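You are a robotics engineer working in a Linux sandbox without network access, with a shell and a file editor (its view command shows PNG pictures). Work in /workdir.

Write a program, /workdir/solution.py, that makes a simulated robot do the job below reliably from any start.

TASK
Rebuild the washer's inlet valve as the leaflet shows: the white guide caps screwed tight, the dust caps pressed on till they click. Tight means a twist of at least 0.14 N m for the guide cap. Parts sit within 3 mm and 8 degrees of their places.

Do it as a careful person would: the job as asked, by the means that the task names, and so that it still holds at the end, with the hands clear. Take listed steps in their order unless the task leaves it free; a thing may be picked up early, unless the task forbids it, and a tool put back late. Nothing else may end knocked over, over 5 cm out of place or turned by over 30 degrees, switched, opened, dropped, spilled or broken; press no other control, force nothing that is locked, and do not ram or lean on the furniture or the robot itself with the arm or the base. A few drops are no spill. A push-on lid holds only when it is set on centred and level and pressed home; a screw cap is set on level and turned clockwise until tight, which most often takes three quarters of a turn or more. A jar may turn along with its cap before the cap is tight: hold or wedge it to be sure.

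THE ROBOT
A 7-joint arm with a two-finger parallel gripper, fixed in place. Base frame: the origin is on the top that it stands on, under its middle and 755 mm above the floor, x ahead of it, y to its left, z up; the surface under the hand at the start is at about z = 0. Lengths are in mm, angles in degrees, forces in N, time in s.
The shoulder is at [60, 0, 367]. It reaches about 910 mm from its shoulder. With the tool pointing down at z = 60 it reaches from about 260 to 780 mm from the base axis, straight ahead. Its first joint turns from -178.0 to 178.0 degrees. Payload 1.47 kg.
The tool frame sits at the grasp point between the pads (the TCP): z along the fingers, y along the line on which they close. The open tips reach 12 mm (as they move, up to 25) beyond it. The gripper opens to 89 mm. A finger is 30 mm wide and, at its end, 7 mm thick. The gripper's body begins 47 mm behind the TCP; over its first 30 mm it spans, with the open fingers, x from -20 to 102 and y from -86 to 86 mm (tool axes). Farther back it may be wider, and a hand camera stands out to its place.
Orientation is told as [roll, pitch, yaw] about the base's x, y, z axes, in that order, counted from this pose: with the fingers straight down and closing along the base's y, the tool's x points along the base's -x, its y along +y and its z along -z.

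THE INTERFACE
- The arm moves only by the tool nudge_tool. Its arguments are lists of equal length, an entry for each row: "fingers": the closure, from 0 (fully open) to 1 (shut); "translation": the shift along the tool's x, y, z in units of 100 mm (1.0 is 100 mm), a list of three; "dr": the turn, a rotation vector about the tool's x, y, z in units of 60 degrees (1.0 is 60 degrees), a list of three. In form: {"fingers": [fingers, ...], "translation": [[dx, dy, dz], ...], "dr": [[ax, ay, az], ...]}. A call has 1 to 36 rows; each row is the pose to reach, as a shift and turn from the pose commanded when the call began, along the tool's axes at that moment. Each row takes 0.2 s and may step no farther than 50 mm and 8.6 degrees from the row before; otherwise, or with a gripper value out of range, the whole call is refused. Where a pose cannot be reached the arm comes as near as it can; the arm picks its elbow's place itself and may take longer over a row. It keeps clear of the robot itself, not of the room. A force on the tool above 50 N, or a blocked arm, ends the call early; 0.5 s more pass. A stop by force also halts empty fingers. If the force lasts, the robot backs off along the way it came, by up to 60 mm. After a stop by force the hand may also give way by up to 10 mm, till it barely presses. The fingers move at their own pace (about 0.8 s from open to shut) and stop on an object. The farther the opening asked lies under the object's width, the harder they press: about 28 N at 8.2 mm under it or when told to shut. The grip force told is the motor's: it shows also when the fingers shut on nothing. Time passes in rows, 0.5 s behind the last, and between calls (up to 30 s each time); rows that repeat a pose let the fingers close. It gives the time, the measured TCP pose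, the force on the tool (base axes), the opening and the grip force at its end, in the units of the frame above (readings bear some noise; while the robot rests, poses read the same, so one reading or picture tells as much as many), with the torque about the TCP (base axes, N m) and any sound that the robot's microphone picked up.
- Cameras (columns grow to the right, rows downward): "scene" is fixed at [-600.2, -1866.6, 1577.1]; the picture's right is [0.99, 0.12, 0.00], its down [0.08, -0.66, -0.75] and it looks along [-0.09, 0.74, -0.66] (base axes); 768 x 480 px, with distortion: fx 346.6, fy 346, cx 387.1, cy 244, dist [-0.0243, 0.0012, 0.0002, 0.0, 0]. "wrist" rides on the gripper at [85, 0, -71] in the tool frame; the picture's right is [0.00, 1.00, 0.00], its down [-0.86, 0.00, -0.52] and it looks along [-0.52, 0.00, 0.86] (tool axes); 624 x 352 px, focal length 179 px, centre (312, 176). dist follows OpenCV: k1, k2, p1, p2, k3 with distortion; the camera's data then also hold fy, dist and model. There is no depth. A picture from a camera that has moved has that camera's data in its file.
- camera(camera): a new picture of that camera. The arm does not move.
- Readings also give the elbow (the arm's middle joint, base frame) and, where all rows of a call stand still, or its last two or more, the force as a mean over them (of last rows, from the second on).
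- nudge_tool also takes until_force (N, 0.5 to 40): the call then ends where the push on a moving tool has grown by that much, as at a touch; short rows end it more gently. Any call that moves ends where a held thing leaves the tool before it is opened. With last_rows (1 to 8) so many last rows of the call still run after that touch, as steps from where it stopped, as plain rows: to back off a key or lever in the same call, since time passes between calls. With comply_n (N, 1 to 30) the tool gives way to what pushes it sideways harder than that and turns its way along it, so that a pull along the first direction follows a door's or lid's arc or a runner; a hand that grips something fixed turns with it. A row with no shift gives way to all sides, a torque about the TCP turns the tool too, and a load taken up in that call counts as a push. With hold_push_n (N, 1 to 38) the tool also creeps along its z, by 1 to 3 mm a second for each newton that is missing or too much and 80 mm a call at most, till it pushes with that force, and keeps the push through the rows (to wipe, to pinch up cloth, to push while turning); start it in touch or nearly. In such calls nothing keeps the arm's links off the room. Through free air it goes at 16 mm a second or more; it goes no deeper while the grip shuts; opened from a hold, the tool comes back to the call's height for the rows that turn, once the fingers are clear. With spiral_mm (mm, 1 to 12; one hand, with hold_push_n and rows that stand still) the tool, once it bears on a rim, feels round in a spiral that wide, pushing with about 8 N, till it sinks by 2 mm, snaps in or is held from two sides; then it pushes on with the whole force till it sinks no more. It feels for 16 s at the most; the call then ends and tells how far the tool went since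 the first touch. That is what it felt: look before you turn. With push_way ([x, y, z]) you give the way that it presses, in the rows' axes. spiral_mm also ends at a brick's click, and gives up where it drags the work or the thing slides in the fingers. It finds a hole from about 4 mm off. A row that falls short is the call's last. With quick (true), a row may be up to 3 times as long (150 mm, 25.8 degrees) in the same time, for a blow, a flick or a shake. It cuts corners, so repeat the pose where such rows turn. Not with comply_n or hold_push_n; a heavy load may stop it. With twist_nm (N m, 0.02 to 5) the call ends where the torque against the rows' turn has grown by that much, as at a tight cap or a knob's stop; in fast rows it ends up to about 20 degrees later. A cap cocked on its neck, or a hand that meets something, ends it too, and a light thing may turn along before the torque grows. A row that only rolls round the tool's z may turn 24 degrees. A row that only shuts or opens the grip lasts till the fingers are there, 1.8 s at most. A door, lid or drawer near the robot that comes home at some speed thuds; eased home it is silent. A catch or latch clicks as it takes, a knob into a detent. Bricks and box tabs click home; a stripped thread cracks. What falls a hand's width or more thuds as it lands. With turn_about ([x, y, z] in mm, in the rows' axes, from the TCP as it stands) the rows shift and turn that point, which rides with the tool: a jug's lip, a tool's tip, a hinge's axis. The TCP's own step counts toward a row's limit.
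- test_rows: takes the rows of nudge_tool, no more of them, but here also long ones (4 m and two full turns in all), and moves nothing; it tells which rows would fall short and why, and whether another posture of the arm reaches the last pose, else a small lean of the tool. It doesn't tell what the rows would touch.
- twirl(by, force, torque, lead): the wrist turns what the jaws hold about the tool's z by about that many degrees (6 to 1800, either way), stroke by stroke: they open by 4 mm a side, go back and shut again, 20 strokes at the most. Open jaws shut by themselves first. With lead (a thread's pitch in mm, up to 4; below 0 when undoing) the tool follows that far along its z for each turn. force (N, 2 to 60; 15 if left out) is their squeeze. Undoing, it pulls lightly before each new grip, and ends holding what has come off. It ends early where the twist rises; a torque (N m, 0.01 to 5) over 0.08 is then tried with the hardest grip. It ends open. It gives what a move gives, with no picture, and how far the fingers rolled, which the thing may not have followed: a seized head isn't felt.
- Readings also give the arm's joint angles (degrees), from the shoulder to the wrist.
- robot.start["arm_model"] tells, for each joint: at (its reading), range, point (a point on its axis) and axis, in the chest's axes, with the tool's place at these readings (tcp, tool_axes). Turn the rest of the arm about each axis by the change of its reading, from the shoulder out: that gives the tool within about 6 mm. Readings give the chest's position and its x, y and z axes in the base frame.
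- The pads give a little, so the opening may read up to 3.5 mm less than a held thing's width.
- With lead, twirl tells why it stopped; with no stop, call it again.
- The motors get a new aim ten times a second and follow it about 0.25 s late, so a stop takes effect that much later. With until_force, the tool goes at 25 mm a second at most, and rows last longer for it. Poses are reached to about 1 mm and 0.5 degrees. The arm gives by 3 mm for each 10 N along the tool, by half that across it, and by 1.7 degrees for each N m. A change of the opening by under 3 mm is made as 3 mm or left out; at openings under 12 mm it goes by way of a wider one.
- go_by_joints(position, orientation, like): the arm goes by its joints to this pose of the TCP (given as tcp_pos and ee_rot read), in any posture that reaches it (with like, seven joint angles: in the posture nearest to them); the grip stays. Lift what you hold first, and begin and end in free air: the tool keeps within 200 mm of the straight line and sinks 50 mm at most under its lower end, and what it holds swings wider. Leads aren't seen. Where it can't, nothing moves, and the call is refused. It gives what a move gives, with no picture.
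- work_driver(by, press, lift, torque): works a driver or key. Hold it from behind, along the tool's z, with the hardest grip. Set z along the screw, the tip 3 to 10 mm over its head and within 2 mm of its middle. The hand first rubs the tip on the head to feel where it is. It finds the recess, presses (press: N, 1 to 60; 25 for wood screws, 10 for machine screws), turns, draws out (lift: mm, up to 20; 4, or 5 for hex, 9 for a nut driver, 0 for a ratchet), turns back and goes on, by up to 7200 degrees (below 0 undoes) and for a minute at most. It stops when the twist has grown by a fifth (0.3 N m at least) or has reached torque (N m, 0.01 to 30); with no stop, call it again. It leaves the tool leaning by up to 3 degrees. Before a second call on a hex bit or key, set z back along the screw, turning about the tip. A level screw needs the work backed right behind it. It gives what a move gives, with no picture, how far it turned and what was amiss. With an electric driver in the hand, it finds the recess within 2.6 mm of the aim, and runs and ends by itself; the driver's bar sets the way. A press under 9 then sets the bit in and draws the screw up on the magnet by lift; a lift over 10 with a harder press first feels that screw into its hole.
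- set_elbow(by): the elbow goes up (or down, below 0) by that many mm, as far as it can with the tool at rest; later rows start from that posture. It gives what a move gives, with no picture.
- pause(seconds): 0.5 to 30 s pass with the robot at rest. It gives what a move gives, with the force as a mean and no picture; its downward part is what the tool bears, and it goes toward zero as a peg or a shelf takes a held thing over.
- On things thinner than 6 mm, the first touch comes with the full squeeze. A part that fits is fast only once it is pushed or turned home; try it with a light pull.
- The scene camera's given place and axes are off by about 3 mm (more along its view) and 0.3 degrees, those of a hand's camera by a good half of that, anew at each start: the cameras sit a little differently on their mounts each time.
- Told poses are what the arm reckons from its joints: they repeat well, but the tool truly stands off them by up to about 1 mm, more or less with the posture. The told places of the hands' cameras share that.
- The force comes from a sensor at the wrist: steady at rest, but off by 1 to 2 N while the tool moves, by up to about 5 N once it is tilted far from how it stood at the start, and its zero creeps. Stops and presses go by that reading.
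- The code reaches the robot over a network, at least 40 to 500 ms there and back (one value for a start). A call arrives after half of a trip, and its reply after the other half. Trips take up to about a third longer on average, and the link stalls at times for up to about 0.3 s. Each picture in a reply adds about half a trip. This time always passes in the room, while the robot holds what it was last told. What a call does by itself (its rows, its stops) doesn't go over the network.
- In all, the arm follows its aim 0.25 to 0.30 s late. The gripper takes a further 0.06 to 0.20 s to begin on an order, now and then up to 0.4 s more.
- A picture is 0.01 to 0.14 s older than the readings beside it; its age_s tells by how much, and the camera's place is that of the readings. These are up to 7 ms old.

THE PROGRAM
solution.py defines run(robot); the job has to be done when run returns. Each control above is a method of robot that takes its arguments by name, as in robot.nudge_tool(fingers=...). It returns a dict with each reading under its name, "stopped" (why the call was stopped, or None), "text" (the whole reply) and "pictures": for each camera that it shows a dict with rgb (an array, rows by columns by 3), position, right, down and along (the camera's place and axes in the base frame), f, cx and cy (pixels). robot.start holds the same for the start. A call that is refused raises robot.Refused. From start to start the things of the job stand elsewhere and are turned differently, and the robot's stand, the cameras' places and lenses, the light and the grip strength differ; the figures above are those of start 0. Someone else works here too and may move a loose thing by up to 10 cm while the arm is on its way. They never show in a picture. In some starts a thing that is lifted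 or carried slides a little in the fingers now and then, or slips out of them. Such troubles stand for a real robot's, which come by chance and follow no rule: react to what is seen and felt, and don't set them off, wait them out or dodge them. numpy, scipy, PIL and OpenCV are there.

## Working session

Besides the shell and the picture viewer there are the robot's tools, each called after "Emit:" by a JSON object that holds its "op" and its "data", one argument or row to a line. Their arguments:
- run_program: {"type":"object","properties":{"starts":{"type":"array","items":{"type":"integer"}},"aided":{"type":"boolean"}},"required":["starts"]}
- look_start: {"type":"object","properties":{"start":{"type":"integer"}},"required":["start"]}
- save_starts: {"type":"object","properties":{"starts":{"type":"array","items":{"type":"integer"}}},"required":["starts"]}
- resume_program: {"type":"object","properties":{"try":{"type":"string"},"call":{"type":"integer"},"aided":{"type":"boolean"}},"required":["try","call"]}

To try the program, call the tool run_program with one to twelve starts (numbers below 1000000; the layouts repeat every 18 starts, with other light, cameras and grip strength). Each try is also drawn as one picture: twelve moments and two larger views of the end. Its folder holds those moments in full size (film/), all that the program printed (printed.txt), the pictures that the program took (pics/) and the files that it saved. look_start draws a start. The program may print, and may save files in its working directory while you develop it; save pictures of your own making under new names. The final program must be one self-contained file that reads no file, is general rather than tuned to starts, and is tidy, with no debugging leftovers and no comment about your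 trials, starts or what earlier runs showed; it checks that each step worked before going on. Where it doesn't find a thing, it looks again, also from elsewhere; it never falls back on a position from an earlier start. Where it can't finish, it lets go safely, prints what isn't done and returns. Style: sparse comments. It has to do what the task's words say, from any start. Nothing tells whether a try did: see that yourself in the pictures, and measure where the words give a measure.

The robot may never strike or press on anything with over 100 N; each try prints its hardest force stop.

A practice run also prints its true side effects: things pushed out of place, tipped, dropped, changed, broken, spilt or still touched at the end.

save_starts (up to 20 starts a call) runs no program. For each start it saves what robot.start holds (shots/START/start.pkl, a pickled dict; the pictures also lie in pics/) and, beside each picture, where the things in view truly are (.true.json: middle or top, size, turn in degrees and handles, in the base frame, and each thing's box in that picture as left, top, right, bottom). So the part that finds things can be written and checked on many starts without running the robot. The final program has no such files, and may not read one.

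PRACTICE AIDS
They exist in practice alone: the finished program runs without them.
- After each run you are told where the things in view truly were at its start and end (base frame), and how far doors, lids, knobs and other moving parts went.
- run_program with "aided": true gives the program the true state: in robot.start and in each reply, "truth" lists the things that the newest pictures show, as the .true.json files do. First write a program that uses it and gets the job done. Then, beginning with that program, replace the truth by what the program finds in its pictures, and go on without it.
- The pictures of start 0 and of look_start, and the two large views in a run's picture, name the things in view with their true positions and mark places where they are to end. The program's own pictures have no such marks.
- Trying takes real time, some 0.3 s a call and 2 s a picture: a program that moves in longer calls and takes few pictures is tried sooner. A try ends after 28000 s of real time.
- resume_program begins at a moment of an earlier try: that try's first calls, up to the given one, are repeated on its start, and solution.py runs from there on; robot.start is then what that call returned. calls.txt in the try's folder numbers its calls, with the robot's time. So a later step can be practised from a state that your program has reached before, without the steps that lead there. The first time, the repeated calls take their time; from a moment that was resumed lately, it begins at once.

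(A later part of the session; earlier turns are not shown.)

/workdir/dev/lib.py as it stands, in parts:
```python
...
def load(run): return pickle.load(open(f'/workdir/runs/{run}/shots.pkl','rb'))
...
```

View /workdir/runs/022_start201/film.png

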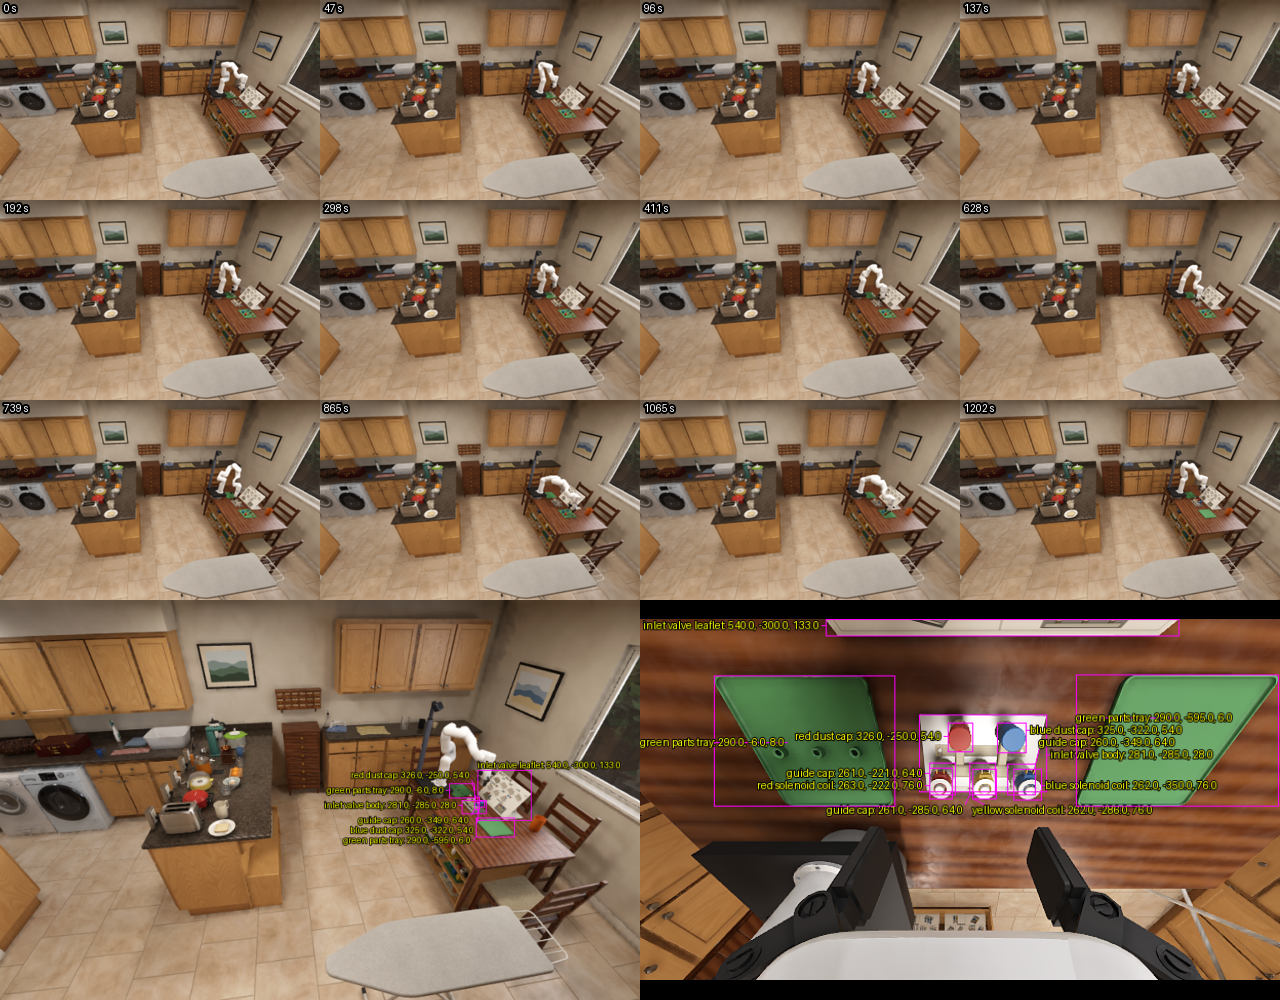

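View /workdir/runs/022_start204/film.png

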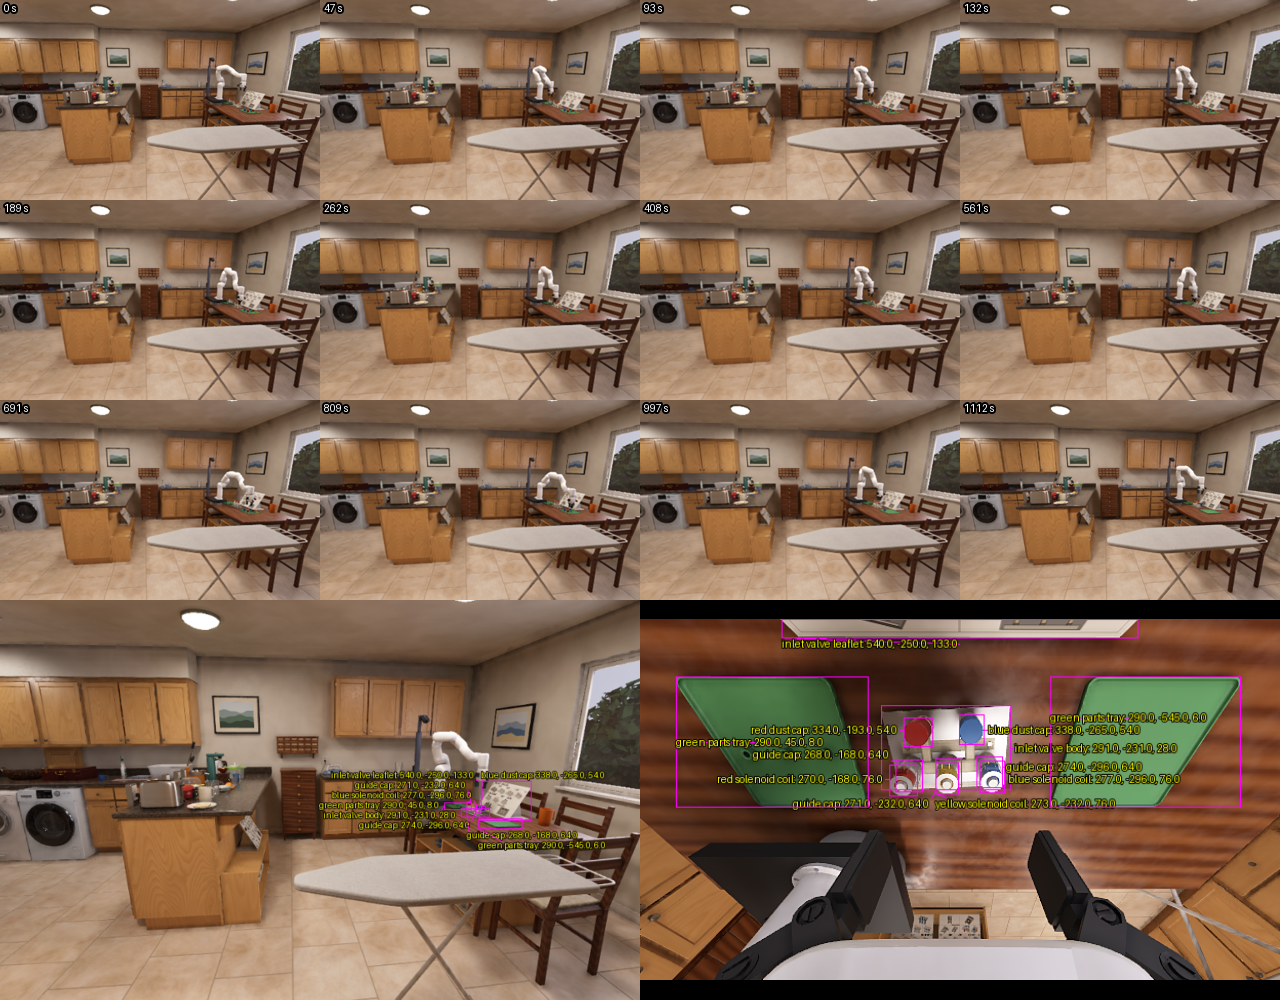

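Emit:
{"op": "run_program", "data": {
  "starts": [206,207,208,209,210,211]
}}

```text
start 206: the program ran to its end; ended at 1317 s after 833 calls; force stops 0; side effects: none; picture: runs/023_start206/film.png
truly, at the start (base frame, mm): inlet valve body middle [252.0, -271.0, 28.0], turned -86.0 degrees; valve diaphragm middle [180.0, 60.0, 13.0], turned -90.0 degrees; steel plunger middle [240.0, 60.0, 20.0], turned -90.0 degrees; red solenoid coil middle [297.0, -595.0, 19.0], turned -90.0 degrees; valve diaphragm middle [180.0, -5.0, 13.0], turned -90.0 degrees; steel plunger middle [240.0, -5.0, 20.0], turned -90.0 degrees; yellow solenoid coil middle [297.0, -660.0, 19.0], turned -90.0 degrees; valve diaphragm middle [180.0, -70.0, 13.0], turned -90.0 degrees; steel plunger middle [240.0, -70.0, 20.0], turned -90.0 degrees; blue solenoid coil middle [297.0, -530.0, 19.0], turned -90.0 degrees; inlet screen middle [235.0, -560.0, 16.0], turned -90.0 degrees; inlet screen middle [235.0, -630.0, 16.0], turned -90.0 degrees; guide cap middle [300.0, 65.0, 35.0], turned -90.0 degrees; guide cap middle [300.0, -5.0, 35.0], turned -90.0 degrees; guide cap middle [300.0, -75.0, 35.0], turned -90.0 degrees; red dust cap middle [178.0, -630.0, 25.0], turned -90.0 degrees
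truly, at the end (base frame, mm): inlet valve body middle [252.0, -270.0, 28.0], turned -86.0 degrees; red solenoid coil middle [229.0, -208.0, 76.0], turned -86.0 degrees; yellow solenoid coil middle [233.0, -271.0, 76.0], turned -86.0 degrees; blue solenoid coil middle [238.0, -335.0, 76.0], turned -86.0 degrees; guide cap middle [236.0, -335.0, 64.0], turned -102.0 degrees; guide cap middle [232.0, -272.0, 64.0], turned -86.0 degrees; guide cap middle [227.0, -208.0, 64.0], turned -11.0 degrees; red dust cap middle [294.0, -231.0, 54.0], turned -86.0 degrees; blue dust cap middle [299.0, -303.0, 54.0], turned -86.0 degrees; inlet valve leaflet middle [490.0, -300.0, 133.0], turned -90.0 degrees; green parts tray middle [240.0, -4.0, 8.0], turned -90.0 degrees; green parts tray middle [240.0, -595.0, 6.0], turned -90.0 degrees
Trying the screen again: it is not where it was seen.
The valve is rebuilt.

start 207: the program ran to its end; ended at 1343 s after 737 calls; force stops 0; side effects: none; picture: runs/023_start207/film.png
truly, at the start (base frame, mm): inlet valve body middle [289.0, -290.0, 28.0], turned -89.0 degrees; valve diaphragm middle [230.0, 60.0, 13.0], turned -90.0 degrees; steel plunger middle [290.0, 60.0, 20.0], turned -90.0 degrees; red solenoid coil middle [347.0, -595.0, 19.0], turned -90.0 degrees; valve diaphragm middle [230.0, -5.0, 13.0], turned -90.0 degrees; steel plunger middle [290.0, -5.0, 20.0], turned -90.0 degrees; yellow solenoid coil middle [347.0, -660.0, 19.0], turned -90.0 degrees; valve diaphragm middle [230.0, -70.0, 13.0], turned -90.0 degrees; steel plunger middle [290.0, -70.0, 20.0], turned -90.0 degrees; blue solenoid coil middle [347.0, -530.0, 19.0], turned -90.0 degrees; inlet screen middle [285.0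, -560.0, 16.0], turned -90.0 degrees; inlet screen middle [285.0, -630.0, 16.0], turned -90.0 degrees; guide cap middle [350.0, 65.0, 35.0], turned -90.0 degrees; guide cap middle [350.0, -5.0, 35.0], turned -90.0 degrees; guide cap middle [350.0, -75.0, 35.0], turned -90.0 degrees; red dust cap middle [228.0, -630.0, 25.0], turned -90.0 degrees
truly, at the end (base frame, mm): inlet valve body middle [288.0, -289.0, 28.0], turned -89.0 degrees; red solenoid coil middle [269.0, -225.0, 76.0], turned -90.0 degrees; yellow solenoid coil middle [270.0, -289.0, 76.0], turned -90.0 degrees; blue solenoid coil middle [271.0, -353.0, 76.0], turned -90.0 degrees; guide cap middle [269.0, -354.0, 64.0], turned -90.0 degrees; guide cap middle [268.0, -290.0, 64.0], turned -89.0 degrees; guide cap middle [267.0, -226.0, 64.0], turned -106.0 degrees; red dust cap middle [333.0, -253.0, 54.0], turned -89.0 degrees; blue dust cap middle [333.0, -325.0, 54.0], turned -89.0 degrees; inlet valve leaflet middle [540.0, -300.0, 133.0], turned -90.0 degrees; green parts tray middle [290.0, -5.0, 8.0], turned -90.0 degrees; green parts tray middle [290.0, -595.0, 6.0], turned -90.0 degrees
The valve is rebuilt.

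start 208: the program ran to its end; ended at 1241 s after 750 calls; force stops 0; side effects: none; picture: runs/023_start208/film.png
truly, at the start (base frame, mm): inlet valve body middle [232.0, -297.0, 28.0], turned -90.0 degrees; valve diaphragm middle [180.0, 60.0, 13.0], turned -90.0 degrees; steel plunger middle [240.0, 60.0, 20.0], turned -90.0 degrees; red solenoid coil middle [297.0, -595.0, 19.0], turned -90.0 degrees; valve diaphragm middle [180.0, -5.0, 13.0], turned -90.0 degrees; steel plunger middle [240.0, -5.0, 20.0], turned -90.0 degrees; yellow solenoid coil middle [297.0, -660.0, 19.0], turned -90.0 degrees; valve diaphragm middle [180.0, -70.0, 13.0], turned -90.0 degrees; steel plunger middle [240.0, -70.0, 20.0], turned -90.0 degrees; blue solenoid coil middle [297.0, -530.0, 19.0], turned -90.0 degrees; inlet screen middle [235.0, -560.0, 16.0], turned -90.0 degrees; inlet screen middle [235.0, -630.0, 16.0], turned -90.0 degrees; guide cap middle [300.0, 65.0, 35.0], turned -90.0 degrees; guide cap middle [300.0, -5.0, 35.0], turned -90.0 degrees; guide cap middle [300.0, -75.0, 35.0], turned -90.0 degrees; red dust cap middle [178.0, -630.0, 25.0], turned -90.0 degrees
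truly, at the end (base frame, mm): inlet valve body middle [232.0, -297.0, 28.0], turned -90.0 degrees; red solenoid coil middle [214.0, -232.0, 76.0], turned -91.0 degrees; yellow solenoid coil middle [214.0, -297.0, 76.0], turned -90.0 degrees; blue solenoid coil middle [213.0, -360.0, 76.0], turned -89.0 degrees; guide cap middle [211.0, -361.0, 64.0], turned -90.0 degrees; guide cap middle [212.0, -297.0, 64.0], turned -175.0 degrees; guide cap middle [212.0, -233.0, 64.0], turned -105.0 degrees; red dust cap middle [277.0, -261.0, 54.0], turned -91.0 degrees; blue dust cap middle [277.0, -333.0, 54.0], turned -90.0 degrees; inlet valve leaflet middle [490.0, -300.0, 133.0], turned -90.0 degrees; green parts tray middle [240.0, -4.0, 8.0], turned -90.0 degrees; green parts tray middle [240.0, -595.0, 6.0], turned -90.0 degrees
Trying the plunger again: the fingers met something beside it.
The valve is rebuilt.

start 209: the program ran to its end; ended at 1210 s after 735 calls; force stops 0; side effects: none; picture: runs/023_start209/film.png
truly, at the start (base frame, mm): inlet valve body middle [290.0, -282.0, 28.0], turned -92.0 degrees; red solenoid coil middle [347.0, -595.0, 19.0], turned -90.0 degrees; yellow solenoid coil middle [347.0, -660.0, 19.0], turned -90.0 degrees; blue solenoid coil middle [347.0, -530.0, 19.0], turned -90.0 degrees; guide cap middle [350.0, 65.0, 35.0], turned -90.0 degrees; guide cap middle [350.0, -5.0, 35.0], turned -90.0 degrees; guide cap middle [350.0, -75.0, 35.0], turned -90.0 degrees; red dust cap middle [228.0, -630.0, 25.0], turned -90.0 degrees; blue dust cap middle [228.0, -560.0, 25.0], turned -90.0 degrees; inlet valve leaflet middle [540.0, -300.0, 133.0], turned -90.0 degrees; sparkling water jug middle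 [630.0, 70.0, 65.0], turned 0.0 degrees; green parts tray middle [290.0, -5.0, 8.0], turned -90.0 degrees
truly, at the end (base frame, mm): inlet valve body middle [290.0, -283.0, 28.0], turned -91.0 degrees; red solenoid coil middle [274.0, -219.0, 76.0], turned -92.0 degrees; yellow solenoid coil middle [272.0, -283.0, 76.0], turned -91.0 degrees; blue solenoid coil middle [270.0, -347.0, 76.0], turned -92.0 degrees; guide cap middle [268.0, -347.0, 64.0], turned -91.0 degrees; guide cap middle [270.0, -283.0, 64.0], turned -91.0 degrees; guide cap middle [272.0, -219.0, 64.0], turned -92.0 degrees; red dust cap middle [336.0, -248.0, 54.0], turned -91.0 degrees; blue dust cap middle [334.0, -320.0, 54.0], turned -92.0 degrees; inlet valve leaflet middle [540.0, -300.0, 133.0], turned -90.0 degrees; green parts tray middle [290.0, -6.0, 8.0], turned -90.0 degrees; green parts tray middle [290.0, -595.0, 6.0], turned -90.0 degrees
Trying the red coil again: it is not where it was seen.
The valve is rebuilt.

start 210: the program ran to its end; ended at 1578 s after 907 calls; force stops 0; side effects: none; picture: runs/023_start210/film.png
truly, at the start (base frame, mm): inlet valve body middle [293.0, -227.0, 28.0], turned -91.0 degrees; valve diaphragm middle [230.0, 110.0, 13.0], turned -90.0 degrees; steel plunger middle [290.0, 110.0, 20.0], turned -90.0 degrees; red solenoid coil middle [347.0, -545.0, 19.0], turned -90.0 degrees; valve diaphragm middle [230.0, 45.0, 13.0], turned -90.0 degrees; steel plunger middle [290.0, 45.0, 20.0], turned -90.0 degrees; yellow solenoid coil middle [347.0, -610.0, 19.0], turned -90.0 degrees; valve diaphragm middle [230.0, -20.0, 13.0], turned -90.0 degrees; steel plunger middle [290.0, -20.0, 20.0], turned -90.0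 degrees; blue solenoid coil middle [347.0, -480.0, 19.0], turned -90.0 degrees; inlet screen middle [285.0, -510.0, 16.0], turned -90.0 degrees; inlet screen middle [285.0, -580.0, 16.0], turned -90.0 degrees; guide cap middle [350.0, 115.0, 35.0], turned -90.0 degrees; guide cap middle [350.0, 45.0, 35.0], turned -90.0 degrees; guide cap middle [350.0, -25.0, 35.0], turned -90.0 degrees; red dust cap middle [228.0, -580.0, 25.0], turned -90.0 degrees
truly, at the end (base frame, mm): inlet valve body middle [293.0, -226.0, 28.0], turned -91.0 degrees; red solenoid coil middle [276.0, -162.0, 76.0], turned -91.0 degrees; yellow solenoid coil middle [275.0, -226.0, 76.0], turned -92.0 degrees; blue solenoid coil middle [274.0, -290.0, 76.0], turned -91.0 degrees; guide cap middle [272.0, -290.0, 64.0], turned -91.0 degrees; guide cap middle [273.0, -226.0, 64.0], turned -91.0 degrees; guide cap middle [274.0, -162.0, 64.0], turned -91.0 degrees; red dust cap middle [339.0, -191.0, 54.0], turned -91.0 degrees; blue dust cap middle [337.0, -263.0, 54.0], turned -91.0 degrees; inlet valve leaflet middle [540.0, -250.0, 133.0], turned -90.0 degrees; green parts tray middle [290.0, 45.0, 8.0], turned -90.0 degrees; green parts tray middle [290.0, -545.0, 6.0], turned -90.0 degrees
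Trying the screen again: it slipped out of the fingers.
Trying the screen again: it had to be set down for a better hold.
Trying the screen again: it had to be set down for a better hold.
Trying the screen again: it had to be set down for a better hold.
Trying the screen again: it had to be set down for a better hold.
The valve is rebuilt.

start 211: the program ran to its end; ended at 1350 s after 792 calls; force stops 0; side effects: none; picture: runs/023_start211/film.png
truly, at the start (base frame, mm): inlet valve body middle [244.0, -298.0, 28.0], turned -88.0 degrees; valve diaphragm middle [180.0, 60.0, 13.0], turned -90.0 degrees; steel plunger middle [240.0, 60.0, 20.0], turned -90.0 degrees; red solenoid coil middle [297.0, -595.0, 19.0], turned -90.0 degrees; valve diaphragm middle [180.0, -5.0, 13.0], turned -90.0 degrees; steel plunger middle [240.0, -5.0, 20.0], turned -90.0 degrees; yellow solenoid coil middle [297.0, -660.0, 19.0], turned -90.0 degrees; valve diaphragm middle [180.0, -70.0, 13.0], turned -90.0 degrees; steel plunger middle [240.0, -70.0, 20.0], turned -90.0 degrees; blue solenoid coil middle [297.0, -530.0, 19.0], turned -90.0 degrees; inlet screen middle [235.0, -560.0, 16.0], turned -90.0 degrees; inlet screen middle [235.0, -630.0, 16.0], turned -90.0 degrees; guide cap middle [300.0, 65.0, 35.0], turned -90.0 degrees; guide cap middle [300.0, -5.0, 35.0], turned -90.0 degrees; guide cap middle [300.0, -75.0, 35.0], turned -90.0 degrees; red dust cap middle [178.0, -630.0, 25.0], turned -90.0 degrees
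truly, at the end (base frame, mm): inlet valve body middle [243.0, -298.0, 28.0], turned -88.0 degrees; red solenoid coil middle [223.0, -235.0, 76.0], turned -88.0 degrees; yellow solenoid coil middle [225.0, -298.0, 76.0], turned -88.0 degrees; blue solenoid coil middle [227.0, -363.0, 76.0], turned -88.0 degrees; guide cap middle [225.0, -362.0, 64.0], turned -89.0 degrees; guide cap middle [223.0, -298.0, 64.0], turned -88.0 degrees; guide cap middle [221.0, -234.0, 64.0], turned -88.0 degrees; red dust cap middle [287.0, -260.0, 54.0], turned -88.0 degrees; blue dust cap middle [289.0, -332.0, 54.0], turned -88.0 degrees; inlet valve leaflet middle [490.0, -300.0, 133.0], turned -90.0 degrees; green parts tray middle [240.0, -5.0, 8.0], turned -90.0 degrees; green parts tray middle [240.0, -595.0, 6.0], turned -90.0 degrees
The valve is rebuilt.
```

```bash
cd /workdir; md5sum solution.py; cmp solution.py runs/023_start211/solution.py && echo same; for s in 208 210; do ls runs/023_start$s/pics | grep -c png; ls runs/023_start$s/pics | head -4; done; python - <<'P'
import json,glob
for s,(vx,vy) in ((208,(232,-297)),(210,(293,-226))):
    out=[]
    for f in sorted(glob.glob(f'runs/023_start{s}/pics/*wrist*.json')):
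        d=json.load(open(f)); d=d.get('camera',d) if isinstance(d.get('camera'),dict) else d
        p=d.get('position')
        if p and abs(p[1]-vy)<8 and abs(p[0]-vx-105)<8 and abs(p[2]-206)<5: out.append(f.split('/')[-1][:4])
    print(s,out)
P
```

```text
cc7da116a151094233389c3086fe1b80  solution.py
same
110
000_scene.json
000_scene.png
000_wrist.json
000_wrist.png
134
000_scene.json
000_scene.png
000_wrist.json
000_wrist.png
208 ['068_', '103_', '134_', '157_', '187_', '215_', '244_', '272_', '345_', '373_', '441_', '468_', '534_', '567_', '601_', '635_', '665_', '692_', '725_', '742_', '769_', '783_', '786_', '793_', '800_']
210 ['067_', '099_', '132_', '162_', '191_', '219_', '248_', '312_', '340_', '410_', '437_', '506_', '537_', '573_', '607_', '631_', '672_', '712_', '754_', '796_', '828_', '831_', '862_', '888_', '902_', '929_', '945_', '948_', '955_', '962_']
```

```bash
cd /workdir; python - <<'P'
import glob,cv2,numpy as np
rows=[]
for s,ids in ((208,['134','157','187','215','244','635','665']),(210,['219','631','672','712','754','796','828','862'])):
    ims=[]
    for i in ids:
        im=cv2.imread(glob.glob(f'runs/023_start{s}/pics/{i}_wrist.png')[0])
        c=cv2.resize(im[95:235,207:417],None,fx=1.8,fy=1.8,interpolation=cv2.INTER_CUBIC)[::-1,::-1].copy()
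        cv2.putText(c,f'{s}/{i}',(4,16),0,0.55,(0,255,255),2); ims.append(c)
    while len(ims)<8: ims.append(np.zeros_like(ims[0]))
    rows+= [np.hstack(ims[:4]),np.hstack(ims[4:])]
cv2.imwrite('v/check_hidden.png',np.vstack(rows))
P
```

```text
(no output)
```

View /workdir/v/check_hidden.png

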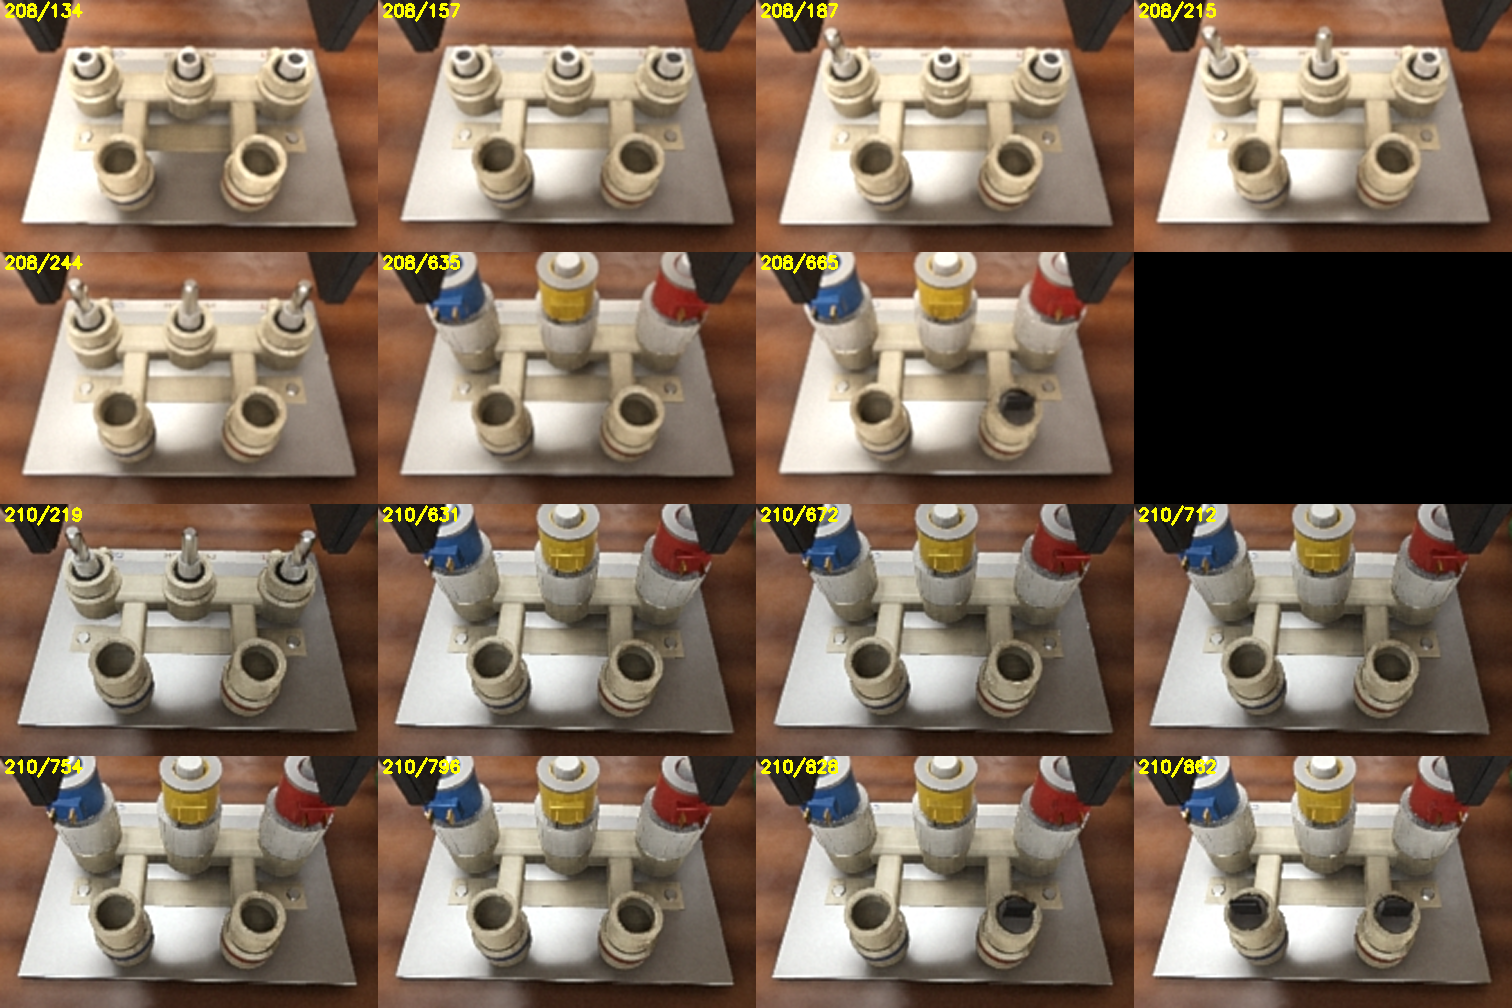

